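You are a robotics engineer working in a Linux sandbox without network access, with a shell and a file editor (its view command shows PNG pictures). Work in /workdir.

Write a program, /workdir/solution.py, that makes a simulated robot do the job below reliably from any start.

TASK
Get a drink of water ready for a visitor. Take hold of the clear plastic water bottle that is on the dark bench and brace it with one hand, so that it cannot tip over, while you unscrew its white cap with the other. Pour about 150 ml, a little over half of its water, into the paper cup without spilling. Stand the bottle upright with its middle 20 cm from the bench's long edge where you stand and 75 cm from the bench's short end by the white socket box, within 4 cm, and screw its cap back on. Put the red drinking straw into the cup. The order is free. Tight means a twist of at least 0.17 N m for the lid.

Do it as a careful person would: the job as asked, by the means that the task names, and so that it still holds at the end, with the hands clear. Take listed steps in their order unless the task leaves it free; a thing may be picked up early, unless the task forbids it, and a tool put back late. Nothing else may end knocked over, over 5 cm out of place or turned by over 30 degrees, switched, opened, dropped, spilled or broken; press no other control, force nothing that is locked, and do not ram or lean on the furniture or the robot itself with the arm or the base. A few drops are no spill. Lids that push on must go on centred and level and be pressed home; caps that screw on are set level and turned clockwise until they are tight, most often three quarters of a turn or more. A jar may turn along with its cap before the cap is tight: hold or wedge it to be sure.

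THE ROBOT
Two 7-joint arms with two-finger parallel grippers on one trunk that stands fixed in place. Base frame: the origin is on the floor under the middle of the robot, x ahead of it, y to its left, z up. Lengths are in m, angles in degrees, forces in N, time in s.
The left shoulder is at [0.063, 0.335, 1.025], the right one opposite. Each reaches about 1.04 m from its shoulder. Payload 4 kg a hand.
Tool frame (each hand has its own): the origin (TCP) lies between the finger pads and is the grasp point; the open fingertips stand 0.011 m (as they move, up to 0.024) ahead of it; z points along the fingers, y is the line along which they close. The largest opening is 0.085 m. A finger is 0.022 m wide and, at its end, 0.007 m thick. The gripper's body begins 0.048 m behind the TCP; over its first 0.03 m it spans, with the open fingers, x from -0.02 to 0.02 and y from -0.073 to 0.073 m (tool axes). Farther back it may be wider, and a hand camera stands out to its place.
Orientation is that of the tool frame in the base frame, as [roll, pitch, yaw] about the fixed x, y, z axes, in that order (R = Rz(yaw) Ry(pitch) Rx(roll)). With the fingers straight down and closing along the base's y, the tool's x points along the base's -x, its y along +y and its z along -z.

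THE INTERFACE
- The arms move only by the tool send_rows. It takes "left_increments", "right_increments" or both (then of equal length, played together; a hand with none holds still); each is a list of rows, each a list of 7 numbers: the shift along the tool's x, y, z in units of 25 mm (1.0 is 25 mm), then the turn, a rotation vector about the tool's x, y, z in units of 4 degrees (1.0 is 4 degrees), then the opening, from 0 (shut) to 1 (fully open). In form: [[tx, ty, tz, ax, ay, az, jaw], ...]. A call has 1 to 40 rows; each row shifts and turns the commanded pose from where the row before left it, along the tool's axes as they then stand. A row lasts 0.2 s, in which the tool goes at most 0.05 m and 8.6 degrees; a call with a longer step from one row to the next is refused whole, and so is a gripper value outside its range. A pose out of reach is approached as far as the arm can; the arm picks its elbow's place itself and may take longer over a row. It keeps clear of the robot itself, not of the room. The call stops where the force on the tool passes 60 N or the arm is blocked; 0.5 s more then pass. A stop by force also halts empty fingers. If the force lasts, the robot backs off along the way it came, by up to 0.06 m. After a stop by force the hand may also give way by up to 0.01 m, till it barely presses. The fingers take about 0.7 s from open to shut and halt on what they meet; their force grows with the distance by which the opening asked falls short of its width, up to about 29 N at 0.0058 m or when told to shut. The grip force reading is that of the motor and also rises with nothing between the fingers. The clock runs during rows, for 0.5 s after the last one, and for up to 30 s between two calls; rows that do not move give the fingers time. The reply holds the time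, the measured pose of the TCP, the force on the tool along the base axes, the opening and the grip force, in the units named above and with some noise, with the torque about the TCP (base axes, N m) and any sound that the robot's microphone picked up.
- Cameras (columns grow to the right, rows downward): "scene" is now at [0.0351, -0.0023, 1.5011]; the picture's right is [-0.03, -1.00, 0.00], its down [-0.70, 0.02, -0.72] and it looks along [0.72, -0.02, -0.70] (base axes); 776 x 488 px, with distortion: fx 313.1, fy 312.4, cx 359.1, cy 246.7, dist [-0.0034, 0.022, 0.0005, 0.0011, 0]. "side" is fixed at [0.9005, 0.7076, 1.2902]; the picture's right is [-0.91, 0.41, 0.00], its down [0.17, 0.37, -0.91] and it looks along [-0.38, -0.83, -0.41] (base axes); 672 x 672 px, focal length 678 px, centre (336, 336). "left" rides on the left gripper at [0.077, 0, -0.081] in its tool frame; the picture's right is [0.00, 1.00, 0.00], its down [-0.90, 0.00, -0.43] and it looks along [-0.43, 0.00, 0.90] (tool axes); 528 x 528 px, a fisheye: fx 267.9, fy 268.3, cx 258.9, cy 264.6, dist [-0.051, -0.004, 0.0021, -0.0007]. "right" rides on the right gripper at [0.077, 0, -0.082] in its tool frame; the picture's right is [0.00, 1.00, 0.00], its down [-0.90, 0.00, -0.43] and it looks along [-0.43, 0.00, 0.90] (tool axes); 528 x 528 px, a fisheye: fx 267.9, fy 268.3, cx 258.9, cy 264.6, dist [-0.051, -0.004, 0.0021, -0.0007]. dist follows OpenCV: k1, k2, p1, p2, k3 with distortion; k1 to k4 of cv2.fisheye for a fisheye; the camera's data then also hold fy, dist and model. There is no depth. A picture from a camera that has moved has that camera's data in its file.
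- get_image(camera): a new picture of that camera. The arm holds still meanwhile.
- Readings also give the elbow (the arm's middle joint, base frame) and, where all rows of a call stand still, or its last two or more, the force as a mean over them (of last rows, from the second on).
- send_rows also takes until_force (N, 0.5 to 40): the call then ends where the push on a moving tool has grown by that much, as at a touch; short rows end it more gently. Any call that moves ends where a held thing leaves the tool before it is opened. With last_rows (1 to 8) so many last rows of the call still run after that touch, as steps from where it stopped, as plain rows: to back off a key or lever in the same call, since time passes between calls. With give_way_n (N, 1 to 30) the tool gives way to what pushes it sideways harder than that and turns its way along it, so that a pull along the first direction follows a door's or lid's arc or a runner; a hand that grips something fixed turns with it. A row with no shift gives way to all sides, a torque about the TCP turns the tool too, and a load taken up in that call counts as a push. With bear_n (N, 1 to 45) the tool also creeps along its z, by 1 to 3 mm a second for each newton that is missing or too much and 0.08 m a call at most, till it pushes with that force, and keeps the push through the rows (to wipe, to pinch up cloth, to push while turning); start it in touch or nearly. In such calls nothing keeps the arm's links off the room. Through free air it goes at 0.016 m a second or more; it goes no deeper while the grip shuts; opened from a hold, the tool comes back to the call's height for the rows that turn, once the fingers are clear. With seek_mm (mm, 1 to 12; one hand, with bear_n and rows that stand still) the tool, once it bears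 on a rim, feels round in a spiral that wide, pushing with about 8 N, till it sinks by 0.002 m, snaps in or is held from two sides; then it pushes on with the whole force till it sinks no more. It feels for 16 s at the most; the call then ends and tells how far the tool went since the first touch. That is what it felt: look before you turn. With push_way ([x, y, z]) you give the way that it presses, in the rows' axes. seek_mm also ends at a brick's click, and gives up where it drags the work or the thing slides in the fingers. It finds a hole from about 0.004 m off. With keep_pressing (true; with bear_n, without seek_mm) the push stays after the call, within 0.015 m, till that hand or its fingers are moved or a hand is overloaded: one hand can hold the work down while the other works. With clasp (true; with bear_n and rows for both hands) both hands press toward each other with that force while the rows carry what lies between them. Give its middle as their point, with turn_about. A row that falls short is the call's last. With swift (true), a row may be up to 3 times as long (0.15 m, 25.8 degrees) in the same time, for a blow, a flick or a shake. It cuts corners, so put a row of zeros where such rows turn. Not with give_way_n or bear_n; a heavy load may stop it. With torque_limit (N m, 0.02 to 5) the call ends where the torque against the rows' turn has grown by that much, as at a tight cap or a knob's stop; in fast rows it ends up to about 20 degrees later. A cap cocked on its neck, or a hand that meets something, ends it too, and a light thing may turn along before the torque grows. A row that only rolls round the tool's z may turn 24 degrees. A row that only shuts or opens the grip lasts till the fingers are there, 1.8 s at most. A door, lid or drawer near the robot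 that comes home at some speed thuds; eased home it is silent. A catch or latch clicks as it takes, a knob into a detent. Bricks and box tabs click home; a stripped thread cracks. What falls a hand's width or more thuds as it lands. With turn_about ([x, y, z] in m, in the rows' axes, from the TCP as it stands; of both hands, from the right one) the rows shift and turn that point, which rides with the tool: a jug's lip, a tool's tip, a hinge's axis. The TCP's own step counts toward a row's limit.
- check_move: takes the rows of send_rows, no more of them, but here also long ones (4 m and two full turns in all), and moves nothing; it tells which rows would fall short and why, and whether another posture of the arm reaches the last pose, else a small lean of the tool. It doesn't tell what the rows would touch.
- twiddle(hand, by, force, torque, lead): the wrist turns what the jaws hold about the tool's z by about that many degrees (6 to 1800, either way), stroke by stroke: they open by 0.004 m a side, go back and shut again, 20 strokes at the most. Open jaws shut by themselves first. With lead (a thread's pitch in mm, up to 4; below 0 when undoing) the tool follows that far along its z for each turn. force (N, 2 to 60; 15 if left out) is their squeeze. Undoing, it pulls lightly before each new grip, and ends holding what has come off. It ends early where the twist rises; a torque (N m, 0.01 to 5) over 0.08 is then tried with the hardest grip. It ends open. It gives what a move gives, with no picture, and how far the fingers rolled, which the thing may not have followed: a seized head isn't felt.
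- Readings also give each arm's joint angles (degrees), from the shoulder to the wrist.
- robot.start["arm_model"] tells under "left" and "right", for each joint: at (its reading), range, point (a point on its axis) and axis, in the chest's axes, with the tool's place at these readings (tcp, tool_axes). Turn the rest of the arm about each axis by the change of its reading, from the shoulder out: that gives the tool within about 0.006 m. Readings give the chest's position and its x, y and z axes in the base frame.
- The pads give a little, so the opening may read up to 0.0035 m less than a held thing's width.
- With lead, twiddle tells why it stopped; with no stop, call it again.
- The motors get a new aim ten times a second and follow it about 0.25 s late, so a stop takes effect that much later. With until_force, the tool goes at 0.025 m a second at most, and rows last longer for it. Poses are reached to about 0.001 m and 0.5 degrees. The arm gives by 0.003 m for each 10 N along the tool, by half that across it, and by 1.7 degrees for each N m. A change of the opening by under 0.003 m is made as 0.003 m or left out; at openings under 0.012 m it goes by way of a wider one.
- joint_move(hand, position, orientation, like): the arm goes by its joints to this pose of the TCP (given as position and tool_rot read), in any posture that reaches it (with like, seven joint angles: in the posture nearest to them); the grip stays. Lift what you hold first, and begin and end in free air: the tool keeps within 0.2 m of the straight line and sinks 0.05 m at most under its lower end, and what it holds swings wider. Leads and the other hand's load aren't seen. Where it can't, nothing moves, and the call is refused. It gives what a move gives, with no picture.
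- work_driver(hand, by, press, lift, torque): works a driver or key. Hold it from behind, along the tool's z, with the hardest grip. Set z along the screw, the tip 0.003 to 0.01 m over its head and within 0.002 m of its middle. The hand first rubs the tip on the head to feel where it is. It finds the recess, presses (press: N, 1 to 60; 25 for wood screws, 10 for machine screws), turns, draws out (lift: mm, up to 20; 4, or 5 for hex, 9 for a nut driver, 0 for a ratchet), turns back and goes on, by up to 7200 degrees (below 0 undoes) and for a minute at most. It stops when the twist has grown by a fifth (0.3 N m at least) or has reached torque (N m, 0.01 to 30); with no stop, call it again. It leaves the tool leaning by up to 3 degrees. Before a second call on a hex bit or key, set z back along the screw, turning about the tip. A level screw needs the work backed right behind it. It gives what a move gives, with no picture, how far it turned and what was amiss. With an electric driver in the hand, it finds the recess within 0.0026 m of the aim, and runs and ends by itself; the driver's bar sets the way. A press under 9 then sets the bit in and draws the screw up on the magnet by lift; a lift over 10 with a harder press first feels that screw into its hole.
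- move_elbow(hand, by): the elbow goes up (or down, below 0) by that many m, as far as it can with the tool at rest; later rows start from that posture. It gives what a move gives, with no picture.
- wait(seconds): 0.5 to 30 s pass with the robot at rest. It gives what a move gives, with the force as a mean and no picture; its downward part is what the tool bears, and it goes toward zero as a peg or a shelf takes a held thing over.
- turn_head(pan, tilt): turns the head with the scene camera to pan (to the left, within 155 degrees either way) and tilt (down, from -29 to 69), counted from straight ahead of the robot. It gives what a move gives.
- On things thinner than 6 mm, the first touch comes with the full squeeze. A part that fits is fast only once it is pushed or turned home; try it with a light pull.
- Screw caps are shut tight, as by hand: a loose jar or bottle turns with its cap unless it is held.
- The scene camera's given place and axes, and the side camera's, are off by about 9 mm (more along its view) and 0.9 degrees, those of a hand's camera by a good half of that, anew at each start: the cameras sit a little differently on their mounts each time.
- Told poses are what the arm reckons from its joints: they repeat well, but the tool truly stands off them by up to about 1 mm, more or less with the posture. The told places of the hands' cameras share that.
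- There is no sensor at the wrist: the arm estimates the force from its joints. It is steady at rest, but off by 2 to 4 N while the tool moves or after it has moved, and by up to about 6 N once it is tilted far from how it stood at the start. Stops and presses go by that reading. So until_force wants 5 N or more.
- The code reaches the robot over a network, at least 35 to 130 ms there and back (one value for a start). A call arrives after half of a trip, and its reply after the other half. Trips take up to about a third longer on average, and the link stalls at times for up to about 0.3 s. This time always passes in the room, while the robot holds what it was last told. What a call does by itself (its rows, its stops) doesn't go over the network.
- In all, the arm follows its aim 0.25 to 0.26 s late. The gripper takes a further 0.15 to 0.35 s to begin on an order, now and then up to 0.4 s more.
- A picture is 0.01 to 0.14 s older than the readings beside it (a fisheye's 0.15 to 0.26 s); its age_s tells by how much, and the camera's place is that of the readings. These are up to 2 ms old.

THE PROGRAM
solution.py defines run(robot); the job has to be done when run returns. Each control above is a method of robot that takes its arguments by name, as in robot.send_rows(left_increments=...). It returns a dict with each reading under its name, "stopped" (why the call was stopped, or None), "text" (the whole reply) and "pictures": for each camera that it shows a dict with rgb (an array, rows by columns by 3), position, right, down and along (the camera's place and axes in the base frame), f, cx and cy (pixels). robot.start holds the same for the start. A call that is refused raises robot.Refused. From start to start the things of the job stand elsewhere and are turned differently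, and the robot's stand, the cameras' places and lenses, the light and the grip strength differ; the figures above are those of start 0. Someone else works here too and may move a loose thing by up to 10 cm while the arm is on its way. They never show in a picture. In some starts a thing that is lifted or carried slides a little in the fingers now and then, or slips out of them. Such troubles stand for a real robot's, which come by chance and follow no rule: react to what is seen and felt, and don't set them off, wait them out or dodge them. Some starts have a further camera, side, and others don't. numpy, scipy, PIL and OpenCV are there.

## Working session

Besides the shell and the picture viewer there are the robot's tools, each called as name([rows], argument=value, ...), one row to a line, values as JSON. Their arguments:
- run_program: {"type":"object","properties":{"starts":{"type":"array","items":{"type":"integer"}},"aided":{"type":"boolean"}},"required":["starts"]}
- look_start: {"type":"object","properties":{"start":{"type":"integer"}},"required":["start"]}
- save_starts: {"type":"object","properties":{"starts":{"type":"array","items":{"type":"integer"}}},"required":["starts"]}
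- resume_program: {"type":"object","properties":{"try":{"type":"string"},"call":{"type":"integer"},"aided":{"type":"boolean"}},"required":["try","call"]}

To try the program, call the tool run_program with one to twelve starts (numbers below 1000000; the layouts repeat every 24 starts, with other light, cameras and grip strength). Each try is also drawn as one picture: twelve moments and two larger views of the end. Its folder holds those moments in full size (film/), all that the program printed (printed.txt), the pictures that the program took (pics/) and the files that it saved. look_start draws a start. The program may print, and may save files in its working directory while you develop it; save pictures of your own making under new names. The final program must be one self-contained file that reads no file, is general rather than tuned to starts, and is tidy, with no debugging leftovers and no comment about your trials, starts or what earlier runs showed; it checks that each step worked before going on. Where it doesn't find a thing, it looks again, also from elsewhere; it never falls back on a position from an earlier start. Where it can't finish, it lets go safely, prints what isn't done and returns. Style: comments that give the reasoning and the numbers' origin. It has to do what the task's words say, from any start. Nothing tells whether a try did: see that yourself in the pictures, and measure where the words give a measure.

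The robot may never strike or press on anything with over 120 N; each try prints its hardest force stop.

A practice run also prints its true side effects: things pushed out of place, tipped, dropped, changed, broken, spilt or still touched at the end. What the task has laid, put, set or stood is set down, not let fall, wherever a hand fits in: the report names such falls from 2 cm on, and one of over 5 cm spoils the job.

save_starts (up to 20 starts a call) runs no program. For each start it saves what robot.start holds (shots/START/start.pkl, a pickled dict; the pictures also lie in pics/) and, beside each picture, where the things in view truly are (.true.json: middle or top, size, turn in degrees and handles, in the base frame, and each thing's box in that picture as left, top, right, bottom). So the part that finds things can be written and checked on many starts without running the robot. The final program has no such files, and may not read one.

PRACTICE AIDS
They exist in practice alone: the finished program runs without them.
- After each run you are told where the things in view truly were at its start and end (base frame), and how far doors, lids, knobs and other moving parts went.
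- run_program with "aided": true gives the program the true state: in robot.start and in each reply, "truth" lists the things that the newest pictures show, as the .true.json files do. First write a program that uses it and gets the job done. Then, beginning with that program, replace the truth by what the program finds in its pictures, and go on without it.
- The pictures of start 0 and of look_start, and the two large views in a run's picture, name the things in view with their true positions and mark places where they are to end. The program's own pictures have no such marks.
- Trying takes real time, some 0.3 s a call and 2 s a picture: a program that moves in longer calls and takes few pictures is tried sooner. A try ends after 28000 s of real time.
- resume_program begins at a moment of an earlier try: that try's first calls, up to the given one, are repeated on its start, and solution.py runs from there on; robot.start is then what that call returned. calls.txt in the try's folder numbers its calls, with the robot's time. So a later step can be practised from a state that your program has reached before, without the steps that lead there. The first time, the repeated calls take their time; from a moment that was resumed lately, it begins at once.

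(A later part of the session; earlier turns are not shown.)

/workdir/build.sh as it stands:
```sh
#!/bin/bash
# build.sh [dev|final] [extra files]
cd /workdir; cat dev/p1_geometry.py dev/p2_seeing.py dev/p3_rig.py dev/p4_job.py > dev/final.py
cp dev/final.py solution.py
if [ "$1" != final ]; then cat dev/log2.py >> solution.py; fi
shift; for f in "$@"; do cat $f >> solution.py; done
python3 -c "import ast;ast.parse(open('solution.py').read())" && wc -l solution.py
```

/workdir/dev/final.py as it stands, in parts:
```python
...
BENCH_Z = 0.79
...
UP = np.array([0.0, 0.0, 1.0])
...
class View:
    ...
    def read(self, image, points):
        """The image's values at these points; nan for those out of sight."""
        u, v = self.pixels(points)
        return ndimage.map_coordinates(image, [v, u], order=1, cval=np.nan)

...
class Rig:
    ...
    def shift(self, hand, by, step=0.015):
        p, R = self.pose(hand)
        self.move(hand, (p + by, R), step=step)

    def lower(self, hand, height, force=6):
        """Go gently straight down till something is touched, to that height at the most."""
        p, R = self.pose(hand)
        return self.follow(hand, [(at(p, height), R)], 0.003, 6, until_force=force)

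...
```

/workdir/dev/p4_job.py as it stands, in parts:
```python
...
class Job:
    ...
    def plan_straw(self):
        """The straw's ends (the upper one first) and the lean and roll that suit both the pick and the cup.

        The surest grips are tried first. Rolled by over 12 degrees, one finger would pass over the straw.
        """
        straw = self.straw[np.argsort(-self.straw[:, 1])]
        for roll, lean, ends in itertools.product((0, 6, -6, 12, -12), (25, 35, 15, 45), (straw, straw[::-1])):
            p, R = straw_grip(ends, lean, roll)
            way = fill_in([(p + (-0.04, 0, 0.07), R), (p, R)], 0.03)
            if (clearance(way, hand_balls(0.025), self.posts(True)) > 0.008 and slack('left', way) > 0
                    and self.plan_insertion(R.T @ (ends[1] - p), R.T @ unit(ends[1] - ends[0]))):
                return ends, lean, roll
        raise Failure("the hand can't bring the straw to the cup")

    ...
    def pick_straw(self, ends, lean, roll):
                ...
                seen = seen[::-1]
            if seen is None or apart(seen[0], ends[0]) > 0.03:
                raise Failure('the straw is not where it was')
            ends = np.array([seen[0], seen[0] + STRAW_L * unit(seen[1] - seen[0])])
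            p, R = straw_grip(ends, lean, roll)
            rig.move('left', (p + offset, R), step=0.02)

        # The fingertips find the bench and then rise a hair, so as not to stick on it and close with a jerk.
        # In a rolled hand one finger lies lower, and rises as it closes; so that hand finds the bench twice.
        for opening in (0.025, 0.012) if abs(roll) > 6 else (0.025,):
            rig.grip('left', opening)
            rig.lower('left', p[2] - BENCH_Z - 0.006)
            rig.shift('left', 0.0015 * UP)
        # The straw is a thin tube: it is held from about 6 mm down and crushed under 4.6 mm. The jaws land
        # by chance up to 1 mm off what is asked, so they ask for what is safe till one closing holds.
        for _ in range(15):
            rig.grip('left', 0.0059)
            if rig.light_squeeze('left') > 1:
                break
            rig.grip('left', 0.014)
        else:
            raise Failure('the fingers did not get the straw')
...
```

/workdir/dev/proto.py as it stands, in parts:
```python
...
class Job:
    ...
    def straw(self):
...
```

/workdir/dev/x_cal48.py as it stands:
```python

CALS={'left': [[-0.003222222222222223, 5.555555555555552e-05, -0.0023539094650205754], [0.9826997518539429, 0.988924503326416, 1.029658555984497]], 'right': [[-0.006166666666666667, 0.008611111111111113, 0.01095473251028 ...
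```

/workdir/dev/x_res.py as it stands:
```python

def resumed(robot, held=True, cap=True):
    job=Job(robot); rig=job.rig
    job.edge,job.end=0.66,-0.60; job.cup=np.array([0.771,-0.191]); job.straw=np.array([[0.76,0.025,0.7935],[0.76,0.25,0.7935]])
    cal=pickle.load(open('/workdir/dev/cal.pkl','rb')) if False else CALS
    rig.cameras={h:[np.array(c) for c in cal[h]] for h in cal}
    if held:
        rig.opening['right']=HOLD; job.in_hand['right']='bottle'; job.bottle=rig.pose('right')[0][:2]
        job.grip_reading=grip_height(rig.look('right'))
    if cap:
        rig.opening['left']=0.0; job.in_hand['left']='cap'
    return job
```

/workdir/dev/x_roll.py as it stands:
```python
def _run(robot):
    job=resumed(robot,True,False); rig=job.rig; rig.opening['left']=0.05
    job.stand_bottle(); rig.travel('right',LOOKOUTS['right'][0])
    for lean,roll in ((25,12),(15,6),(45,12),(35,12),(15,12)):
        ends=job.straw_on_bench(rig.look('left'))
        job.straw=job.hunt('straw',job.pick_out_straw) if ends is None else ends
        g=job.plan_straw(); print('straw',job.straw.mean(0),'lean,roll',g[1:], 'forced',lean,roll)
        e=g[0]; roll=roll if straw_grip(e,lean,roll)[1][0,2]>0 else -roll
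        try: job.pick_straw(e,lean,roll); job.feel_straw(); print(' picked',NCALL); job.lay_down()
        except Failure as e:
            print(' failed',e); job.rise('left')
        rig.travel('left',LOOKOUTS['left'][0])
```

```bash
cd /workdir && python3 - <<'E'
s=open('dev/p4_job.py').read()
s=s.replace("(0, 6, -6, 12, -12), (25, 35, 15, 45)","(0, 6, -6), (25, 35, 15, 45)")
s=s.replace("Rolled by over 12 degrees, one finger would pass over the straw.","Rolled any farther, the higher finger would pass over the straw.")
old=s[s.index("        # In a rolled hand one finger"):s.index("        # The straw is a thin tube")]
s=s.replace(old,"""        rig.lower('left', p[2] - BENCH_Z - 0.006)
        rig.shift('left', 0.0015 * UP)
""")
open('dev/p4_job.py','w').write(s)
E
sed -i 's/((25,12),(15,6),(45,12),(35,12),(15,12))/((25,6),(35,0),(45,0),(35,6),(45,6),(15,0))/' dev/x_roll.py
./build.sh dev dev/x_cal48.py dev/x_res.py dev/x_roll.py
```

```text
1294 solution.py
```

resume_program(try="017_start48", call=136, aided=true)

```text
start 48: the program ran to its end; ended at 718 s after 292 calls; force stops 0; side effects: none; picture: runs/033_start48/film.png
truly, at the start (base frame, m): water bottle middle [0.845, -0.024, 0.89], turned -137.0 degrees; paper cup middle [0.771, -0.191, 0.846], turned -167.0 degrees; demo bench top [1.04, 0.09, 0.79], turned -90.0 degrees; drinking straw middle [0.76, 0.137, 0.793], turned 0.0 degrees
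truly, at the end (base frame, m): water bottle middle [0.861, 0.152, 0.89], turned -104.0 degrees; paper cup middle [0.771, -0.191, 0.846], turned -167.0 degrees; demo bench top [1.04, 0.09, 0.79], turned -90.0 degrees; drinking straw middle [0.768, 0.135, 0.793], turned 176.0 degrees; lid middle [0.861, 0.152, 0.989], turned 156.0 degrees
truly, parts that move: kitchen scale tare button slides from 0 (shut) to 2 (open) mm: -0 at the start, -0 to -0 on the way, -0 at the end
straw [0.7581 0.14   0.7935] lean,roll (25, 0) forced 25 6
 picked [45]
straw [0.7625 0.141  0.7935] lean,roll (25, 0) forced 35 0
 picked [86]
straw [0.7623 0.139  0.7935] lean,roll (25, 0) forced 45 0
 picked [127]
straw [0.7642 0.14   0.7935] lean,roll (25, 0) forced 35 6
 picked [174]
straw [0.7655 0.1389 0.7935] lean,roll (25, 0) forced 45 6
 picked [245]
straw [0.7665 0.139  0.7935] lean,roll (25, 0) forced 15 0
 picked [286]
```

```bash
cd /workdir && ./build.sh dev
```

```text
1268 solution.py
```

run_program(starts=[200,201,202,203,204,205,206,207,208,209,210,211], aided=true)

```text
start 200: the program ran to its end; ended at 393 s after 205 calls; force stops 0; side effects: none; picture: runs/034_start200/film.png
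truly, at the start (base frame, m): water bottle middle [0.637, 0.039, 0.89], turned 71.0 degrees; paper cup middle [0.693, -0.074, 0.846], turned 175.0 degrees; demo bench top [0.99, 0.09, 0.79], turned -90.0 degrees; drinking straw middle [0.71, 0.137, 0.793], turned 0.0 degrees; lid middle [0.637, 0.039, 0.988], turned 71.0 degrees
truly, at the end (base frame, m): water bottle middle [0.812, 0.148, 0.89], turned 116.0 degrees; paper cup middle [0.693, -0.074, 0.846], turned 175.0 degrees; demo bench top [0.99, 0.09, 0.79], turned -90.0 degrees; drinking straw middle [0.718, -0.056, 0.892], turned -119.0 degrees; lid middle [0.812, 0.148, 0.989], turned 26.0 degrees
truly, parts that move: kitchen scale tare button slides from 0 (shut) to 2 (open) mm: -0 at the start, -0 to -0 on the way, -0 at the end; button slides from 0 (shut) to 2 (open) mm: -0 at the start, -0 to -0 on the way, -0 at the end
The drink is ready.

start 201: the program ran to its end; ended at 341 s after 194 calls; force stops 0; side effects: none; picture: runs/034_start201/film.png
truly, at the start (base frame, m): water bottle middle [0.684, 0.033, 0.89], turned 89.0 degrees; paper cup middle [0.902, -0.117, 0.846], turned -163.0 degrees; demo bench top [1.04, 0.14, 0.79], turned -90.0 degrees; drinking straw middle [0.76, 0.187, 0.793], turned 0.0 degrees; lid middle [0.684, 0.033, 0.988], turned 89.0 degrees
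truly, at the end (base frame, m): water bottle middle [0.855, 0.205, 0.89], turned 108.0 degrees; paper cup middle [0.902, -0.117, 0.846], turned -163.0 degrees; demo bench top [1.04, 0.14, 0.79], turned -90.0 degrees; drinking straw middle [0.874, -0.103, 0.893], turned -109.0 degrees; small checkered flag middle [0.984, -0.477, 0.937], turned 90.0 degrees; flag cloth middle [1.026, -0.459, 0.968], its own corners [[0.985, -0.473, 0.949], [1.059, -0.435, 0.889], [1.066, -0.523, 0.94], [0.988, -0.47, 1.05]], 37% lying open; sponge middle [0.96, -0.32, 0.806]; flag desk stand middle [0.98, -0.48, 0.806], turned -90.0 degrees; lid middle [0.855, 0.205, 0.988], turned 17.0 degrees
truly, parts that move: button slides from 0 (shut) to 2 (open) mm: -0 at the start, -0 to -0 on the way, -0 at the end; kitchen scale tare button slides from 0 (shut) to 2 (open) mm: -0 at the start, -0 to -0 on the way, -0 at the end; turntable plate turns from 0 (shut) to 360 (open) degrees: 0 at the start, 0 to 0 on the way, 0 at the end
The drink is ready.

start 202: the program ran to its end; ended at 397 s after 232 calls; force stops 0; side effects: none; picture: runs/034_start202/film.png
truly, at the start (base frame, m): water bottle middle [0.724, -0.061, 0.89], turned 72.0 degrees; paper cup middle [0.793, -0.354, 0.846], turned -104.0 degrees; demo bench top [1.04, 0.09, 0.79], turned -90.0 degrees; drinking straw middle [0.76, 0.137, 0.793], turned 0.0 degrees
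truly, at the end (base frame, m): water bottle middle [0.859, 0.149, 0.89], turned 93.0 degrees; paper cup middle [0.793, -0.354, 0.846], turned -104.0 degrees; demo bench top [1.04, 0.09, 0.79], turned -90.0 degrees; drinking straw middle [0.771, -0.331, 0.892], turned -131.0 degrees; small checkered flag middle [0.984, -0.527, 0.937], turned 90.0 degrees; lid middle [0.859, 0.149, 0.988], turned 1.0 degrees
truly, parts that move: kitchen scale tare button slides from 0 (shut) to 2 (open) mm: -0 at the start, -0 to -0 on the way, -0 at the end; button slides from 0 (shut) to 2 (open) mm: -0 at the start, -0 to -0 on the way, -0 at the end; turntable plate turns from 0 (shut) to 360 (open) degrees: 0 at the start, 0 to 0 on the way, 0 at the end
The drink is ready.

start 203: the program ran to its end; ended at 359 s after 209 calls; force stops 0; side effects: none; picture: runs/034_start203/film.png
truly, at the start (base frame, m): water bottle middle [0.876, -0.149, 0.89], turned -96.0 degrees; paper cup middle [0.7, -0.326, 0.846], turned -15.0 degrees; demo bench top [0.99, 0.09, 0.79], turned -90.0 degrees; drinking straw middle [0.71, 0.137, 0.793], turned 0.0 degrees
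truly, at the end (base frame, m): water bottle middle [0.803, 0.146, 0.89], turned -74.0 degrees; paper cup middle [0.7, -0.326, 0.846], turned -15.0 degrees; demo bench top [0.99, 0.09, 0.79], turned -90.0 degrees; drinking straw middle [0.73, -0.316, 0.892], turned -132.0 degrees; lid middle [0.803, 0.146, 0.988], turned -164.0 degrees
truly, parts that move: button slides from 0 (shut) to 2 (open) mm: -0 at the start, -0 to -0 on the way, -0 at the end; turntable plate turns from 0 (shut) to 360 (open) degrees: 0 at the start, 0 to 0 on the way, 0 at the end; kitchen scale tare button slides from 0 (shut) to 2 (open) mm: -0 at the start, -0 to -0 on the way, -0 at the end
The drink is ready.

start 204: the program ran to its end; ended at 347 s after 199 calls; force stops 0; side effects: none; picture: runs/034_start204/film.png
truly, at the start (base frame, m): water bottle middle [0.874, 0.003, 0.89], turned -79.0 degrees; paper cup middle [0.733, -0.294, 0.846], turned -97.0 degrees; demo bench top [1.04, 0.09, 0.79], turned -90.0 degrees; drinking straw middle [0.76, 0.137, 0.793], turned 0.0 degrees
truly, at the end (base frame, m): water bottle middle [0.857, 0.15, 0.89], turned -76.0 degrees; paper cup middle [0.733, -0.294, 0.846], turned -97.0 degrees; demo bench top [1.04, 0.09, 0.79], turned -90.0 degrees; drinking straw middle [0.712, -0.27, 0.892], turned -145.0 degrees; lid middle [0.857, 0.15, 0.988], turned -164.0 degrees
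truly, parts that move: button slides from 0 (shut) to 2 (open) mm: -0 at the start, -0 to -0 on the way, -0 at the end; turntable plate turns from 0 (shut) to 360 (open) degrees: 0 at the start, 0 to 0 on the way, 0 at the end; kitchen scale tare button slides from 0 (shut) to 2 (open) mm: -0 at the start, -0 to -0 on the way, -0 at the end
The drink is ready.

start 205: the program ran to its end; ended at 350 s after 199 calls; force stops 0; side effects: none; picture: runs/034_start205/film.png
truly, at the start (base frame, m): water bottle middle [0.842, 0.097, 0.89], turned -46.0 degrees; paper cup middle [0.792, -0.215, 0.846], turned -170.0 degrees; demo bench top [1.04, 0.09, 0.79], turned -90.0 degrees; drinking straw middle [0.76, 0.137, 0.793], turned 0.0 degrees
truly, at the end (base frame, m): water bottle middle [0.861, 0.149, 0.89], turned -46.0 degrees; paper cup middle [0.792, -0.215, 0.846], turned -170.0 degrees; demo bench top [1.04, 0.09, 0.79], turned -90.0 degrees; drinking straw middle [0.77, -0.192, 0.892], turned -146.0 degrees; small checkered flag middle [0.984, -0.527, 0.937], turned 90.0 degrees; flag cloth middle [1.026, -0.509, 0.968], its own corners [[0.985, -0.523, 0.949], [1.059, -0.485, 0.889], [1.066, -0.573, 0.94], [0.988, -0.52, 1.05]], 37% lying open; lid middle [0.861, 0.149, 0.988], turned -136.0 degrees
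truly, parts that move: button slides from 0 (shut) to 2 (open) mm: -0 at the start, -0 to -0 on the way, -0 at the end; kitchen scale tare button slides from 0 (shut) to 2 (open) mm: -0 at the start, -0 to -0 on the way, -0 at the end; turntable plate turns from 0 (shut) to 360 (open) degrees: 0 at the start, 0 to 0 on the way, 0 at the end
The drink is ready.

start 206: the program ran to its end; ended at 358 s after 205 calls; force stops 0; side effects: none; picture: runs/034_start206/film.png
truly, at the start (base frame, m): water bottle middle [0.702, -0.101, 0.89], turned -49.0 degrees; paper cup middle [0.818, -0.266, 0.846], turned 34.0 degrees; demo bench top [1.04, 0.04, 0.79], turned -90.0 degrees; drinking straw middle [0.76, 0.087, 0.793], turned 0.0 degrees; lid middle [0.702, -0.101, 0.988], turned -49.0 degrees
truly, at the end (base frame, m): water bottle middle [0.859, 0.098, 0.89], turned -18.0 degrees; paper cup middle [0.818, -0.266, 0.846], turned 34.0 degrees; demo bench top [1.04, 0.04, 0.79], turned -90.0 degrees; drinking straw middle [0.791, -0.249, 0.892], turned -127.0 degrees; small checkered flag middle [0.984, -0.577, 0.937], turned 90.0 degrees; flag cloth middle [1.026, -0.558, 0.968], its own corners [[0.985, -0.573, 0.949], [1.06, -0.535, 0.889], [1.067, -0.623, 0.94], [0.988, -0.57, 1.05]], 37% lying open
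truly, parts that move: kitchen scale tare button slides from 0 (shut) to 2 (open) mm: -0 at the start, -0 to -0 on the way, -0 at the end; button slides from 0 (shut) to 2 (open) mm: -0 at the start, -0 to -0 on the way, -0 at the end; turntable plate turns from 0 (shut) to 360 (open) degrees: 0 at the start, 0 to 0 on the way, 0 at the end
The drink is ready.

start 207: the program ran to its end; ended at 360 s after 208 calls; force stops 0; side effects: none; picture: runs/034_start207/film.png
truly, at the start (base frame, m): water bottle middle [0.898, -0.117, 0.89], turned 153.0 degrees; paper cup middle [0.663, -0.096, 0.846], turned 3.0 degrees; demo bench top [0.99, 0.09, 0.79], turned -90.0 degrees; drinking straw middle [0.71, 0.137, 0.793], turned 0.0 degrees
truly, at the end (base frame, m): water bottle middle [0.812, 0.146, 0.89], turned 139.0 degrees; paper cup middle [0.663, -0.096, 0.846], turned 3.0 degrees; demo bench top [0.99, 0.09, 0.79], turned -90.0 degrees; drinking straw middle [0.653, -0.126, 0.892], turned -123.0 degrees; lid middle [0.812, 0.146, 0.989], turned 50.0 degrees
truly, parts that move: turntable plate turns from 0 (shut) to 360 (open) degrees: 0 at the start, 0 to 0 on the way, 0 at the end; button slides from 0 (shut) to 2 (open) mm: -0 at the start, -0 to -0 on the way, -0 at the end; kitchen scale tare button slides from 0 (shut) to 2 (open) mm: -0 at the start, -0 to -0 on the way, -0 at the end
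The drink is ready.

start 208: the program ran to its end; ended at 399 s after 226 calls; force stops 0; side effects: none; picture: runs/034_start208/film.png
truly, at the start (base frame, m): water bottle middle [0.901, 0.166, 0.89], turned -179.0 degrees; paper cup middle [0.755, -0.332, 0.846], turned -84.0 degrees; demo bench top [1.04, 0.14, 0.79], turned -90.0 degrees; drinking straw middle [0.76, 0.187, 0.793], turned 0.0 degrees
truly, at the end (base frame, m): water bottle middle [0.859, 0.206, 0.89], turned 179.0 degrees; paper cup middle [0.755, -0.332, 0.846], turned -84.0 degrees; demo bench top [1.04, 0.14, 0.79], turned -90.0 degrees; drinking straw middle [0.781, -0.315, 0.892], turned -138.0 degrees; lid middle [0.859, 0.206, 0.989], turned 98.0 degrees
truly, parts that move: kitchen scale tare button slides from 0 (shut) to 2 (open) mm: -0 at the start, -0 to -0 on the way, -0 at the end; button slides from 0 (shut) to 2 (open) mm: -0 at the start, -0 to -0 on the way, -0 at the end; turntable plate turns from 0 (shut) to 360 (open) degrees: 0 at the start, 0 to 0 on the way, 0 at the end
The drink is ready.

start 209: the program ran to its end; ended at 383 s after 214 calls; force stops 0; side effects: none; picture: runs/034_start209/film.png
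truly, at the start (base frame, m): water bottle middle [0.868, -0.051, 0.89], turned -135.0 degrees; paper cup middle [0.7, -0.416, 0.846], turned -16.0 degrees; demo bench top [1.04, 0.04, 0.79], turned -90.0 degrees; drinking straw middle [0.76, 0.087, 0.793], turned 0.0 degrees
truly, at the end (base frame, m): water bottle middle [0.858, 0.1, 0.89], turned -137.0 degrees; paper cup middle [0.7, -0.416, 0.846], turned -16.0 degrees; demo bench top [1.04, 0.04, 0.79], turned -90.0 degrees; drinking straw middle [0.676, -0.395, 0.892], turned -129.0 degrees
truly, parts that move: button slides from 0 (shut) to 2 (open) mm: -0 at the start, -0 to -0 on the way, -0 at the end; turntable plate turns from 0 (shut) to 360 (open) degrees: 0 at the start, 0 to 0 on the way, 0 at the end; kitchen scale tare button slides from 0 (shut) to 2 (open) mm: -0 at the start, -0 to -0 on the way, -0 at the end
The drink is ready.

start 210: the program ran to its end; ended at 388 s after 220 calls; force stops 0; side effects: none; picture: runs/034_start210/film.png
truly, at the start (base frame, m): water bottle middle [0.836, -0.102, 0.89], turned 141.0 degrees; paper cup middle [0.652, -0.322, 0.846], turned -152.0 degrees; demo bench top [0.99, 0.14, 0.79], turned -90.0 degrees; drinking straw middle [0.71, 0.187, 0.793], turned 0.0 degrees
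truly, at the end (base frame, m): water bottle middle [0.808, 0.2, 0.89], turned 168.0 degrees; paper cup middle [0.652, -0.322, 0.846], turned -152.0 degrees; demo bench top [0.99, 0.14, 0.79], turned -90.0 degrees; drinking straw middle [0.643, -0.352, 0.892], turned -139.0 degrees; lid middle [0.808, 0.2, 0.988], turned 72.0 degrees
truly, parts that move: button slides from 0 (shut) to 2 (open) mm: -0 at the start, -0 to -0 on the way, -0 at the end; turntable plate turns from 0 (shut) to 360 (open) degrees: 0 at the start, 0 to 0 on the way, 0 at the end; kitchen scale tare button slides from 0 (shut) to 2 (open) mm: -0 at the start, -0 to -0 on the way, -0 at the end
While screwing the cap back on: the bottle has slid in the fingers.
The drink is ready.

start 211: the program ran to its end; ended at 406 s after 227 calls; force stops 0; side effects: none; picture: runs/034_start211/film.png
truly, at the start (base frame, m): water bottle middle [0.908, -0.166, 0.89], turned -97.0 degrees; paper cup middle [0.641, -0.305, 0.846], turned 176.0 degrees; demo bench top [0.99, 0.09, 0.79], turned -90.0 degrees; drinking straw middle [0.71, 0.137, 0.793], turned 0.0 degrees
truly, at the end (base frame, m): water bottle middle [0.808, 0.151, 0.89], turned -74.0 degrees; paper cup middle [0.641, -0.305, 0.846], turned 176.0 degrees; demo bench top [0.99, 0.09, 0.79], turned -90.0 degrees; drinking straw middle [0.616, -0.286, 0.892], turned -141.0 degrees; lid middle [0.808, 0.151, 0.988], turned -160.0 degrees
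truly, parts that move: button slides from 0 (shut) to 2 (open) mm: -0 at the start, -0 to -0 on the way, -0 at the end; turntable plate turns from 0 (shut) to 360 (open) degrees: 0 at the start, 0 to 0 on the way, 0 at the end; kitchen scale tare button slides from 0 (shut) to 2 (open) mm: -0 at the start, -0 to -0 on the way, -0 at the end
While screwing the cap back on: the bottle has slid in the fingers.
The drink is ready.
```

```bash
cd /workdir; python3 dev/troubles.py 34 | cut -c1-600; for d in runs/034_*; do echo $d $(grep -A1 "gauge_cup" $d/log.txt | grep -c .) $(grep "water_in_cup" $d/log.txt | tail -1 | cut -c22-28) $(grep -o "rolled: [0-9.-]*" $d/log.txt | tr '\n' ' ') picks $(grep "pick_straw" $d/log.txt | grep -c "w 0.00"); done
```

```text
034_start200 bottle SLID #14 check_hold<carry<come_to_cup<pour d=[-6  0 -2] tilt 0
034_start201 bottle SLID #29 check_hold<carry<brace_bottle<close_bottle d=[-7 -1 -1] tilt 2
034_start202 
034_start203 
034_start204 
034_start205 bottle SLID #29 check_hold<carry<brace_bottle<close_bottle d=[-6  1 -1] tilt 5
034_start206 
034_start207 
034_start208 
034_start209 bottle SLID #32 check_hold<carry<brace_bottle<close_bottle d=[-5  0  0] tilt 2
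034_start210 bottle SLID #31 check_hold<carry<brace_bottle<close_bottle d=[-6  2 -1] tilt 5
034_start211 bottle SLID #22 check_hold<gauge_cup<pour d=[-7  0 -1] tilt 74; bottle SLID #34 check_hold<carry<brace_bottle<close_bottle d=[-6 -1 -1] tilt 7
runs/034_start200 5 154.202 rolled: -350.0 rolled: 260.0 picks 4
runs/034_start201 5 160.189 rolled: -340.0 rolled: 250.0 picks 3
runs/034_start202 5 158.188 rolled: -350.0 rolled: 251.0 picks 8
runs/034_start203 5 152.219 rolled: -350.0 rolled: 260.0 picks 3
runs/034_start204 5 150.241 rolled: -350.0 rolled: 251.0 picks 3
runs/034_start205 5 156.192 rolled: -350.0 rolled: 250.0 picks 4
runs/034_start206 5 154.202 rolled: -350.0 rolled: 250.0 picks 3
runs/034_start207 5 150.241 rolled: -350.0 rolled: 250.0 picks 4
runs/034_start208 5 158.188 rolled: -350.0 rolled: 250.0 picks 7
runs/034_start209 5 148.269 rolled: -340.0 rolled: 251.0 picks 4
runs/034_start210 5 154.202 rolled: -350.0 rolled: 260.0 picks 4
runs/034_start211 5 152.219 rolled: -350.0 rolled: 260.0 picks 4
```

run_program(starts=[212,213,214,215,216,217,218,219,220,221,222,223], aided=true)

```text
start 212: the program ran to its end; ended at 357 s after 211 calls; force stops 0; side effects: none; picture: runs/035_start212/film.png
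truly, at the start (base frame, m): water bottle middle [0.955, -0.125, 0.89], turned 151.0 degrees; paper cup middle [0.774, -0.247, 0.846], turned 120.0 degrees; demo bench top [1.04, 0.09, 0.79], turned -90.0 degrees; drinking straw middle [0.76, 0.137, 0.793], turned 0.0 degrees
truly, at the end (base frame, m): water bottle middle [0.862, 0.151, 0.89], turned -164.0 degrees; paper cup middle [0.774, -0.247, 0.846], turned 120.0 degrees; demo bench top [1.04, 0.09, 0.79], turned -90.0 degrees; drinking straw middle [0.796, -0.269, 0.892], turned -129.0 degrees; small checkered flag middle [0.984, -0.527, 0.937], turned 90.0 degrees; lid middle [0.862, 0.151, 0.989], turned 104.0 degrees
truly, parts that move: button slides from 0 (shut) to 2 (open) mm: -0 at the start, -0 to -0 on the way, -0 at the end; turntable plate turns from 0 (shut) to 360 (open) degrees: 0 at the start, 0 to 0 on the way, 0 at the end; kitchen scale tare button slides from 0 (shut) to 2 (open) mm: -0 at the start, -0 to -0 on the way, -0 at the end
The drink is ready.

start 213: the program ran to its end; ended at 363 s after 208 calls; force stops 0; side effects: none; picture: runs/035_start213/film.png
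truly, at the start (base frame, m): water bottle middle [0.839, -0.158, 0.89], turned -88.0 degrees; paper cup middle [0.895, -0.306, 0.846], turned -103.0 degrees; demo bench top [1.04, 0.04, 0.79], turned -90.0 degrees; drinking straw middle [0.76, 0.087, 0.793], turned 0.0 degrees
truly, at the end (base frame, m): water bottle middle [0.866, 0.099, 0.89], turned -79.0 degrees; paper cup middle [0.895, -0.306, 0.846], turned -103.0 degrees; demo bench top [1.04, 0.04, 0.79], turned -90.0 degrees; drinking straw middle [0.874, -0.283, 0.892], turned -127.0 degrees; small checkered flag middle [0.984, -0.577, 0.937], turned 90.0 degrees; flag cloth middle [1.026, -0.559, 0.968], its own corners [[0.985, -0.573, 0.949], [1.059, -0.535, 0.889], [1.066, -0.623, 0.94], [0.988, -0.57, 1.05]], 37% lying open; sponge middle [0.96, -0.42, 0.806]; flag desk stand middle [0.98, -0.58, 0.806], turned -90.0 degrees
truly, parts that move: button slides from 0 (shut) to 2 (open) mm: -0 at the start, -0 to -0 on the way, -0 at the end; kitchen scale tare button slides from 0 (shut) to 2 (open) mm: -0 at the start, -0 to -0 on the way, -0 at the end; turntable plate turns from 0 (shut) to 360 (open) degrees: 0 at the start, 0 to 0 on the way, 0 at the end
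The drink is ready.

start 214: the program ran to its end; ended at 492 s after 295 calls; force stops 0; side effects: none; picture: runs/035_start214/film.png
truly, at the start (base frame, m): water bottle middle [0.721, -0.06, 0.89], turned -89.0 degrees; paper cup middle [0.861, -0.228, 0.846], turned -76.0 degrees; demo bench top [1.04, 0.09, 0.79], turned -90.0 degrees; drinking straw middle [0.76, 0.137, 0.793], turned 0.0 degrees; lid middle [0.721, -0.06, 0.988], turned -89.0 degrees
truly, at the end (base frame, m): water bottle middle [0.861, 0.154, 0.89], turned -81.0 degrees; paper cup middle [0.861, -0.228, 0.846], turned -76.0 degrees; demo bench top [1.04, 0.09, 0.79], turned -90.0 degrees; drinking straw middle [0.893, -0.228, 0.892], turned -124.0 degrees; small checkered flag middle [0.984, -0.527, 0.937], turned 90.0 degrees; flag cloth middle [1.026, -0.509, 0.968], its own corners [[0.985, -0.523, 0.949], [1.059, -0.485, 0.889], [1.066, -0.573, 0.94], [0.988, -0.52, 1.05]], 37% lying open; sponge middle [0.96, -0.37, 0.806]; lid middle [0.861, 0.154, 0.989], turned -169.0 degrees; flag desk stand middle [0.98, -0.53, 0.806], turned -90.0 degrees
truly, parts that move: button slides from 0 (shut) to 2 (open) mm: -0 at the start, -0 to -0 on the way, -0 at the end; kitchen scale tare button slides from 0 (shut) to 2 (open) mm: -0 at the start, -0 to -0 on the way, -0 at the end; turntable plate turns from 0 (shut) to 360 (open) degrees: 0 at the start, 0 to 0 on the way, 0 at the end
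While pouring the water: the cup is not under the bottle.
While pouring the water: the cup is not under the bottle.
While pouring the water: the cup is not under the bottle.
While pouring the water: the cup is not under the bottle.
While pouring the water: the cup is not under the bottle.
Not done: pouring the water.

start 215: the program ran to its end; ended at 341 s after 196 calls; force stops 0; side effects: none; picture: runs/035_start215/film.png
truly, at the start (base frame, m): water bottle middle [0.738, -0.051, 0.89], turned 114.0 degrees; paper cup middle [0.859, -0.204, 0.846], turned 26.0 degrees; demo bench top [1.04, 0.09, 0.79], turned -90.0 degrees; drinking straw middle [0.76, 0.137, 0.793], turned 0.0 degrees; lid middle [0.738, -0.051, 0.988], turned 114.0 degrees
truly, at the end (base frame, m): water bottle middle [0.855, 0.145, 0.89], turned 135.0 degrees; paper cup middle [0.859, -0.204, 0.846], turned 26.0 degrees; demo bench top [1.04, 0.09, 0.79], turned -90.0 degrees; drinking straw middle [0.83, -0.19, 0.892], turned -111.0 degrees; small checkered flag middle [0.984, -0.527, 0.937], turned 90.0 degrees; flag cloth middle [1.026, -0.509, 0.968], its own corners [[0.985, -0.523, 0.949], [1.059, -0.485, 0.889], [1.066, -0.573, 0.94], [0.988, -0.52, 1.05]], 37% lying open; sponge middle [0.96, -0.37, 0.806]; lid middle [0.855, 0.145, 0.988], turned 43.0 degrees; flag desk stand middle [0.98, -0.53, 0.806], turned -90.0 degrees
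truly, parts that move: kitchen scale tare button slides from 0 (shut) to 2 (open) mm: -0 at the start, -0 to -0 on the way, -0 at the end; button slides from 0 (shut) to 2 (open) mm: -0 at the start, -0 to -0 on the way, -0 at the end; turntable plate turns from 0 (shut) to 360 (open) degrees: 0 at the start, 0 to 0 on the way, 0 at the end
The drink is ready.

start 216: the program ran to its end; ended at 373 s after 219 calls; force stops 0; side effects: none; picture: runs/035_start216/film.png
truly, at the start (base frame, m): water bottle middle [0.845, -0.024, 0.89], turned -137.0 degrees; paper cup middle [0.771, -0.191, 0.846], turned -167.0 degrees; demo bench top [1.04, 0.09, 0.79], turned -90.0 degrees; drinking straw middle [0.76, 0.137, 0.793], turned 0.0 degrees
truly, at the end (base frame, m): water bottle middle [0.859, 0.149, 0.89], turned -105.0 degrees; paper cup middle [0.771, -0.191, 0.846], turned -167.0 degrees; demo bench top [1.04, 0.09, 0.79], turned -90.0 degrees; drinking straw middle [0.757, -0.22, 0.892], turned -115.0 degrees; small checkered flag middle [0.984, -0.527, 0.937], turned 90.0 degrees; lid middle [0.859, 0.149, 0.988], turned 150.0 degrees
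truly, parts that move: button slides from 0 (shut) to 2 (open) mm: -0 at the start, -0 to -0 on the way, -0 at the end; turntable plate turns from 0 (shut) to 360 (open) degrees: 0 at the start, 0 to 0 on the way, 0 at the end; kitchen scale tare button slides from 0 (shut) to 2 (open) mm: -0 at the start, -0 to -0 on the way, -0 at the end
While pouring the water: the bottle has slid in the fingers.
The drink is ready.

start 217: the program ran to its end; ended at 393 s after 234 calls; force stops 0; side effects: none; picture: runs/035_start217/film.png
truly, at the start (base frame, m): water bottle middle [0.827, -0.113, 0.89], turned 122.0 degrees; paper cup middle [0.784, -0.327, 0.846], turned 17.0 degrees; demo bench top [1.04, 0.04, 0.79], turned -90.0 degrees; drinking straw middle [0.76, 0.087, 0.793], turned 0.0 degrees
truly, at the end (base frame, m): water bottle middle [0.865, 0.105, 0.89], turned 133.0 degrees; paper cup middle [0.784, -0.327, 0.846], turned 17.0 degrees; demo bench top [1.04, 0.04, 0.79], turned -90.0 degrees; drinking straw middle [0.758, -0.309, 0.892], turned -128.0 degrees; small checkered flag middle [0.984, -0.577, 0.937], turned 90.0 degrees
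truly, parts that move: turntable plate turns from 0 (shut) to 360 (open) degrees: 0 at the start, 0 to 0 on the way, 0 at the end; button slides from 0 (shut) to 2 (open) mm: -0 at the start, -0 to -0 on the way, -0 at the end; kitchen scale tare button slides from 0 (shut) to 2 (open) mm: -0 at the start, -0 to -0 on the way, -0 at the end
While screwing the cap back on: the bottle has slid in the fingers.
The drink is ready.

start 218: the program ran to its end; ended at 391 s after 220 calls; force stops 0; side effects: none; picture: runs/035_start218/film.png
truly, at the start (base frame, m): water bottle middle [0.816, -0.132, 0.89], turned 70.0 degrees; paper cup middle [0.798, -0.246, 0.846], turned 114.0 degrees; demo bench top [0.99, 0.09, 0.79], turned -90.0 degrees; drinking straw middle [0.71, 0.137, 0.793], turned 0.0 degrees
truly, at the end (base frame, m): water bottle middle [0.805, 0.16, 0.89], turned 136.0 degrees; paper cup middle [0.798, -0.246, 0.846], turned 114.0 degrees; demo bench top [0.99, 0.09, 0.79], turned -90.0 degrees; drinking straw middle [0.774, -0.225, 0.892], turned -128.0 degrees; small checkered flag middle [0.934, -0.527, 0.937], turned 90.0 degrees; flag cloth middle [0.976, -0.508, 0.968], its own corners [[0.935, -0.523, 0.949], [1.009, -0.485, 0.889], [1.016, -0.573, 0.94], [0.938, -0.52, 1.05]], 37% lying open; lid middle [0.805, 0.16, 0.989], turned 45.0 degrees; sponge middle [0.91, -0.37, 0.806]
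truly, parts that move: button slides from 0 (shut) to 2 (open) mm: -0 at the start, -0 to -0 on the way, -0 at the end; kitchen scale tare button slides from 0 (shut) to 2 (open) mm: -0 at the start, -0 to -0 on the way, -0 at the end; turntable plate turns from 0 (shut) to 360 (open) degrees: 0 at the start, 0 to 0 on the way, 0 at the end
While pouring the water: the bottle has slid in the fingers.
The drink is ready.

start 219: the program ran to its end; ended at 358 s after 202 calls; force stops 0; side effects: none; picture: runs/035_start219/film.png
truly, at the start (base frame, m): water bottle middle [0.876, -0.09, 0.89], turned 39.0 degrees; paper cup middle [0.727, -0.3, 0.846], turned -119.0 degrees; demo bench top [1.04, 0.14, 0.79], turned -90.0 degrees; drinking straw middle [0.76, 0.187, 0.793], turned 0.0 degrees
truly, at the end (base frame, m): water bottle middle [0.86, 0.201, 0.89], turned 48.0 degrees; paper cup middle [0.727, -0.3, 0.846], turned -119.0 degrees; demo bench top [1.04, 0.14, 0.79], turned -90.0 degrees; drinking straw middle [0.707, -0.324, 0.892], turned -132.0 degrees; lid middle [0.86, 0.201, 0.989], turned -35.0 degrees
truly, parts that move: button slides from 0 (shut) to 2 (open) mm: -0 at the start, -0 to -0 on the way, -0 at the end; turntable plate turns from 0 (shut) to 360 (open) degrees: 0 at the start, 0 to 0 on the way, 0 at the end; kitchen scale tare button slides from 0 (shut) to 2 (open) mm: -0 at the start, -0 to -0 on the way, -0 at the end
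The drink is ready.

start 220: the program ran to its end; ended at 344 s after 229 calls; force stops 0; side effects: none; picture: runs/035_start220/film.png
truly, at the start (base frame, m): water bottle middle [0.816, 0.084, 0.89], turned 113.0 degrees; paper cup middle [0.765, -0.273, 0.846], turned -148.0 degrees; demo bench top [0.99, 0.14, 0.79], turned -90.0 degrees; drinking straw middle [0.71, 0.187, 0.793], turned 0.0 degrees
truly, at the end (base frame, m): water bottle middle [0.815, 0.202, 0.89], turned 110.0 degrees; paper cup middle [0.765, -0.273, 0.846], turned -148.0 degrees; demo bench top [0.99, 0.14, 0.79], turned -90.0 degrees; drinking straw middle [0.796, -0.278, 0.892], turned -125.0 degrees; small checkered flag middle [0.934, -0.477, 0.937], turned 90.0 degrees; flag cloth middle [0.976, -0.458, 0.968], its own corners [[0.935, -0.473, 0.949], [1.009, -0.435, 0.889], [1.016, -0.523, 0.94], [0.938, -0.47, 1.05]], 37% lying open
truly, parts that move: kitchen scale tare button slides from 0 (shut) to 2 (open) mm: -0 at the start, -0 to -0 on the way, -0 at the end; button slides from 0 (shut) to 2 (open) mm: -0 at the start, -0 to -0 on the way, -0 at the end; turntable plate turns from 0 (shut) to 360 (open) degrees: 0 at the start, 0 to 0 on the way, 0 at the end
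While pouring the water: the right hand did not get where it was sent (stopped in row 5 (left hand): the held thing left the tool; the commanded pose is now the measured one).
While screwing the cap back on: the cap is not in the hand.
While screwing the cap back on: the cap is not in the hand.
While screwing the cap back on: the cap is not in the hand.
While screwing the cap back on: the cap is not in the hand.
While screwing the cap back on: the cap is not in the hand.
Not done: screwing the cap back on.

start 221: the program ran to its end; ended at 364 s after 199 calls; force stops 0; side effects: none; picture: runs/035_start221/film.png
truly, at the start (base frame, m): water bottle middle [0.745, -0.005, 0.89], turned 124.0 degrees; paper cup middle [0.661, -0.302, 0.846], turned 152.0 degrees; demo bench top [0.99, 0.14, 0.79], turned -90.0 degrees; drinking straw middle [0.71, 0.187, 0.793], turned 0.0 degrees; lid middle [0.745, -0.005, 0.988], turned 124.0 degrees
truly, at the end (base frame, m): water bottle middle [0.809, 0.207, 0.89], turned 139.0 degrees; paper cup middle [0.661, -0.302, 0.846], turned 152.0 degrees; demo bench top [0.99, 0.14, 0.79], turned -90.0 degrees; drinking straw middle [0.639, -0.28, 0.892], turned -137.0 degrees; lid middle [0.809, 0.207, 0.988], turned 43.0 degrees
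truly, parts that move: button slides from 0 (shut) to 2 (open) mm: -0 at the start, -0 to -0 on the way, -0 at the end; kitchen scale tare button slides from 0 (shut) to 2 (open) mm: -0 at the start, -0 to -0 on the way, -0 at the end; turntable plate turns from 0 (shut) to 360 (open) degrees: 0 at the start, 0 to 0 on the way, 0 at the end
The drink is ready.

start 222: the program ran to its end; ended at 353 s after 202 calls; force stops 0; side effects: none; picture: runs/035_start222/film.png
truly, at the start (base frame, m): water bottle middle [0.835, -0.051, 0.89], turned 26.0 degrees; paper cup middle [0.886, -0.216, 0.846], turned -136.0 degrees; demo bench top [1.04, 0.09, 0.79], turned -90.0 degrees; drinking straw middle [0.76, 0.137, 0.793], turned 0.0 degrees
truly, at the end (base frame, m): water bottle middle [0.859, 0.147, 0.89], turned 45.0 degrees; paper cup middle [0.886, -0.216, 0.846], turned -136.0 degrees; demo bench top [1.04, 0.09, 0.79], turned -90.0 degrees; drinking straw middle [0.86, -0.197, 0.892], turned -130.0 degrees; small checkered flag middle [0.984, -0.527, 0.937], turned 90.0 degrees; flag cloth middle [1.026, -0.509, 0.968], its own corners [[0.985, -0.523, 0.949], [1.059, -0.485, 0.889], [1.066, -0.573, 0.94], [0.988, -0.52, 1.05]], 37% lying open; sponge middle [0.96, -0.37, 0.806]; flag desk stand middle [0.98, -0.53, 0.806], turned -90.0 degrees; lid middle [0.859, 0.147, 0.988], turned -55.0 degrees
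truly, parts that move: button slides from 0 (shut) to 2 (open) mm: -0 at the start, -0 to -0 on the way, -0 at the end; kitchen scale tare button slides from 0 (shut) to 2 (open) mm: -0 at the start, -0 to -0 on the way, -0 at the end; turntable plate turns from 0 (shut) to 360 (open) degrees: 0 at the start, 0 to 0 on the way, 0 at the end
The drink is ready.

start 223: the program ran to its end; ended at 392 s after 218 calls; force stops 0; side effects: none; picture: runs/035_start223/film.png
truly, at the start (base frame, m): water bottle middle [0.928, -0.161, 0.89], turned -47.0 degrees; paper cup middle [0.891, -0.303, 0.846], turned 3.0 degrees; demo bench top [1.04, 0.04, 0.79], turned -90.0 degrees; drinking straw middle [0.76, 0.087, 0.793], turned 0.0 degrees
truly, at the end (base frame, m): water bottle middle [0.864, 0.103, 0.89], turned -17.0 degrees; paper cup middle [0.891, -0.303, 0.846], turned 3.0 degrees; demo bench top [1.04, 0.04, 0.79], turned -90.0 degrees; drinking straw middle [0.868, -0.282, 0.892], turned -129.0 degrees; small checkered flag middle [0.984, -0.577, 0.937], turned 90.0 degrees; flag cloth middle [1.026, -0.559, 0.968], its own corners [[0.985, -0.573, 0.949], [1.059, -0.535, 0.889], [1.066, -0.623, 0.94], [0.988, -0.57, 1.05]], 37% lying open; sponge middle [0.96, -0.42, 0.806]; flag desk stand middle [0.98, -0.58, 0.806], turned -90.0 degrees
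truly, parts that move: kitchen scale tare button slides from 0 (shut) to 2 (open) mm: -0 at the start, -0 to -0 on the way, -0 at the end; turntable plate turns from 0 (shut) to 360 (open) degrees: 0 at the start, 0 to 0 on the way, 0 at the end; button slides from 0 (shut) to 2 (open) mm: -0 at the start, -0 to -0 on the way, -0 at the end
The drink is ready.
```

```bash
cd /workdir && python3 dev/troubles.py 35 | cut -c1-500; grep -n -A3 "gauge_cup" runs/035_start214/log.txt | cut -c1-200 | head -20; grep -n "twidd" runs/035_start220/log.txt | cut -c1-250;  grep -n -B12 -A14 "left the tool" runs/035_start220/log.txt | cut -c1-260
```

```text
035_start212 
035_start213 
035_start214 
035_start215 
035_start216 bottle SLID #14 check_hold<carry<come_to_cup<pour d=[-26   0   2] tilt 5; lid SLID #38 sight_top<close_bottle d=[ 0 -1 -5] tilt 0
035_start217 bottle SLID #22 check_hold<gauge_cup<pour d=[-9 -2 -1] tilt 74; bottle SLID #33 check_hold<carry<brace_bottle<close_bottle d=[-7  2  0] tilt 4
035_start218 bottle SLID #7 check_hold<carry<brace_bottle<open_bottle d=[-6  0  1] tilt 1; bottle SLID #15 check_hold<carry<come_to_cup<pour d=[-20   0   1] tilt 8
035_start219 bottle SLID #15 check_hold<carry<come_to_cup<pour d=[-6 -1  0] tilt 1
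035_start220 bottle SLID #22 check_hold<gauge_cup<pour d=[-5  0  0] tilt 74; 61 119.2 send_ r carr heard: thud | stopped in row 5 (left hand): the held thing left the tool; the commanded po
035_start221 
035_start222 
035_start223 
94: 75 pic 20 right check_hold<gauge_cup<pour tle[0.84, -0.14, 0.93]/74 cup[0.861, -0.228, 0.846]/0 raw[0.76, 0.137, 0.793]/90 lid[0.687, 0.461, 1.012]/0
95-      > grip_height ((0.09366666666666665), np.float32(0.50290763))
96-      > find_cup (([ 0.8612, -0.2244]), np.float32(0.23183286))
97-      > fit_lip (([ 0.8627, -0.2259,  0.787 ]), np.float32(0.31132686))
--
125:102 pic 27 right check_hold<gauge_cup<pour tle[0.84, -0.139, 0.931]/75 cup[0.861, -0.228, 0.846]/0 raw[0.76, 0.137, 0.793]/90 lid[0.687, 0.461, 1.012]/0
126-      > grip_height ((0.09233333333333334), np.float32(0.49580023))
127-      > find_cup (([ 0.8647, -0.2221]), np.float32(0.22157319))
128-      > fit_lip (([ 0.8614, -0.2265,  0.7918]), np.float32(0.34753343))
--
156:129 pic 34 right check_hold<gauge_cup<pour tle[0.841, -0.142, 0.931]/75 cup[0.861, -0.228, 0.846]/0 raw[0.76, 0.137, 0.793]/90 lid[0.687, 0.461, 1.012]/0
157-      > grip_height ((0.08833333333333333), np.float32(0.4951936))
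158-      > find_cup (([ 0.8647, -0.2244]), np.float32(0.20359285))
159-      > fit_lip (([ 0.8616, -0.2269,  0.7877]), np.float32(0.32742962))
--
187:156 pic 41 right check_hold<gauge_cup<pour tle[0.84, -0.139, 0.931]/75 cup[0.861, -0.228, 0.846]/0 raw[0.76, 0.137, 0.793]/90 lid[0.687, 0.461, 1.012]/0
188-      > grip_height ((0.09299999999999999), np.float32(0.4720181))
189-      > find_cup (([ 0.8616, -0.2244]), np.float32(0.25246635))
190-      > fit_lip (([ 0.8613, -0.2269,  0.7878]), np.float32(0.33693564))
--
68: 50 103.3 twidd l twist_off [0.6847, 0.3624, 1.0121] q [7, 49, 32, 41, -23, 94, -157] F [-1.8, -0.2, 0.2] w 0.0312 25.1 fingers rolled: -350.0 | strokes: 3 | stopped: it has come off its thread and is still held
67- 49 77.0 send_ l open_bottle [0.6839, 0.3622, 1.0042] q [-3, 48, 1, 41, -1, 91, 3] F [-0.7, -0.4, 0.9] w 0.0504 0.0 
68- 50 103.3 twidd l twist_off [0.6847, 0.3624, 1.0121] q [7, 49, 32, 41, -23, 94, -157] F [-1.8, -0.2, 0.2] w 0.0312 25.1 fingers rolled: -350.0 | strokes: 3 | stopped: it has come off its thread and is still held
69- 51 104.4 send_ l twist_off [0.6848, 0.3627, 1.0278] q [6, 49, 31, 38, -23, 97, -157] F [-0.8, 0.8, -1.0] w 0.0312 24.5 
70- 52 105.2 send_ l park_left [0.6849, 0.3625, 1.0289] q [6, 49, 31, 38, -24, 97, -157] F [-0.9, 0.0, -0.7] w 0.0312 24.9 
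71- 53 110.2 send_ l park_left [0.6637, 0.4633, 1.0285] q [-12, 46, 1, 39, 0, 94, 12] F [0.0, -1.3, 0.9] w 0.0312 24.7 
72- 54 111.5 send_ r carry [0.6811, 0.3607, 0.9201] q [45, 73, -6, 63, 2, -46, 4] F [-3.2, -2.0, -1.8] w 0.0571 13.4 
73- 55 113.5 send_ r carry [0.6918, 0.2273, 0.9199] q [47, 67, -4, 83, -23, -63, 14] F [-3.2, -2.2, -2.6] w 0.0571 13.3 
74- 57 pic 14 right check_hold<carry<come_to_cup<pour tle[0.695, 0.229, 0.929]/0 cup[0.765, -0.273, 0.846]/0 raw[0.71, 0.187, 0.793]/90 lid[0.664, 0.463, 1.013]/0
75-      > grip_height ((0.08766666666666666), np.float32(0.55657625))
76- 58 116.6 send_ r carry [0.7037, 0.0949, 0.9192] q [47, 65, -3, 91, -42, -73, 18] F [-3.0, -2.6, -1.9] w 0.0571 13.0 
77- 60 pic 15 right check_hold<carry<come_to_cup<pour tle[0.707, 0.095, 0.929]/0 cup[0.765, -0.273, 0.846]/0 raw[0.71, 0.187, 0.793]/90 lid[0.664, 0.463, 1.013]/0
78-      > grip_height ((0.08766666666666666), np.float32(0.5596975))
79: 61 119.2 send_ r carry [0.7111, 0.0032, 0.9192] q [44, 64, -3, 93, -53, -78, 20] F [-2.8, -2.7, -2.0] w 0.0571 13.6 heard: thud | stopped in row 5 (left hand): the held thing left the tool; the commanded pose is now the measured one
80- 62 119.9 send_ r carry [0.7111, 0.0033, 0.9199] q [44, 64, -3, 93, -53, -78, 20] F [-3.0, -2.6, -1.8] w 0.0571 12.7 
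81- 63 122.1 send_ r carry [0.7116, 0.003, 0.9197] q [30, 61, 5, 109, 0, -80, -4] F [-2.9, -2.4, -2.8] w 0.0571 12.2 
82- 64 125.2 send_ r set_down [0.7117, 0.0028, 0.882] q [30, 66, 5, 107, -1, -83, -4] F [-2.6, -1.6, 0.1] w 0.0571 12.9 
83- 65 126.6 send_ r set_down [0.7116, 0.0031, 0.8809] q [30, 66, 5, 107, -1, -83, -4] F [-2.5, -2.5, 1.0] w 0.0848 0.0 
84- 67 pic 16 right close_on_bottle<recover tle[0.715, 0.005, 0.89]/0 cup[0.765, -0.273, 0.846]/0 raw[0.71, 0.187, 0.793]/90 lid[0.85, 0.515, 0.796]/180
85-      > find_bottle (([0.7134, 0.0046]), np.float32(0.77418286))
86- 68 128.5 send_ r close_on_bottle [0.7129, 0.0053, 0.8854] q [30, 66, 5, 107, -1, -83, -4] F [-3.1, -2.6, 0.7] w 0.0848 0.0 
87- 69 130.4 send_ r close_on_bottle [0.7129, 0.0046, 0.8857] q [30, 66, 5, 107, -1, -83, -4] F [-3.1, -2.5, 2.1] w 0.0571 12.0 
88- 71 pic 17 right close_on_bottle<recover tle[0.715, 0.006, 0.891]/0 cup[0.765, -0.273, 0.846]/0 raw[0.71, 0.187, 0.793]/90 lid[0.85, 0.515, 0.796]/180
89-      > grip_height ((0.09299999999999999), np.float32(0.5568406))
90- 72 132.9 send_ r carry [0.7128, 0.0042, 0.919] q [30, 61, 5, 109, 0, -79, -4] F [-3.7, -2.3, -2.2] w 0.0571 11.4 
91- 73 135.2 send_ r carry [0.7136, -0.038, 0.9198] q [44, 64, -2, 93, -59, -79, 21] F [-2.8, -2.4, -1.8] w 0.0571 11.3 
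92- 75 pic 18 right check_hold<carry<come_to_cup<pour tle[0.717, -0.039, 0.925]/0 cup[0.765, -0.273, 0.846]/0 raw[0.71, 0.187, 0.793]/90 lid[0.85, 0.515, 0.796]/180
93-      > grip_height ((0.09266666666666665), np.float32(0.5625122))
```

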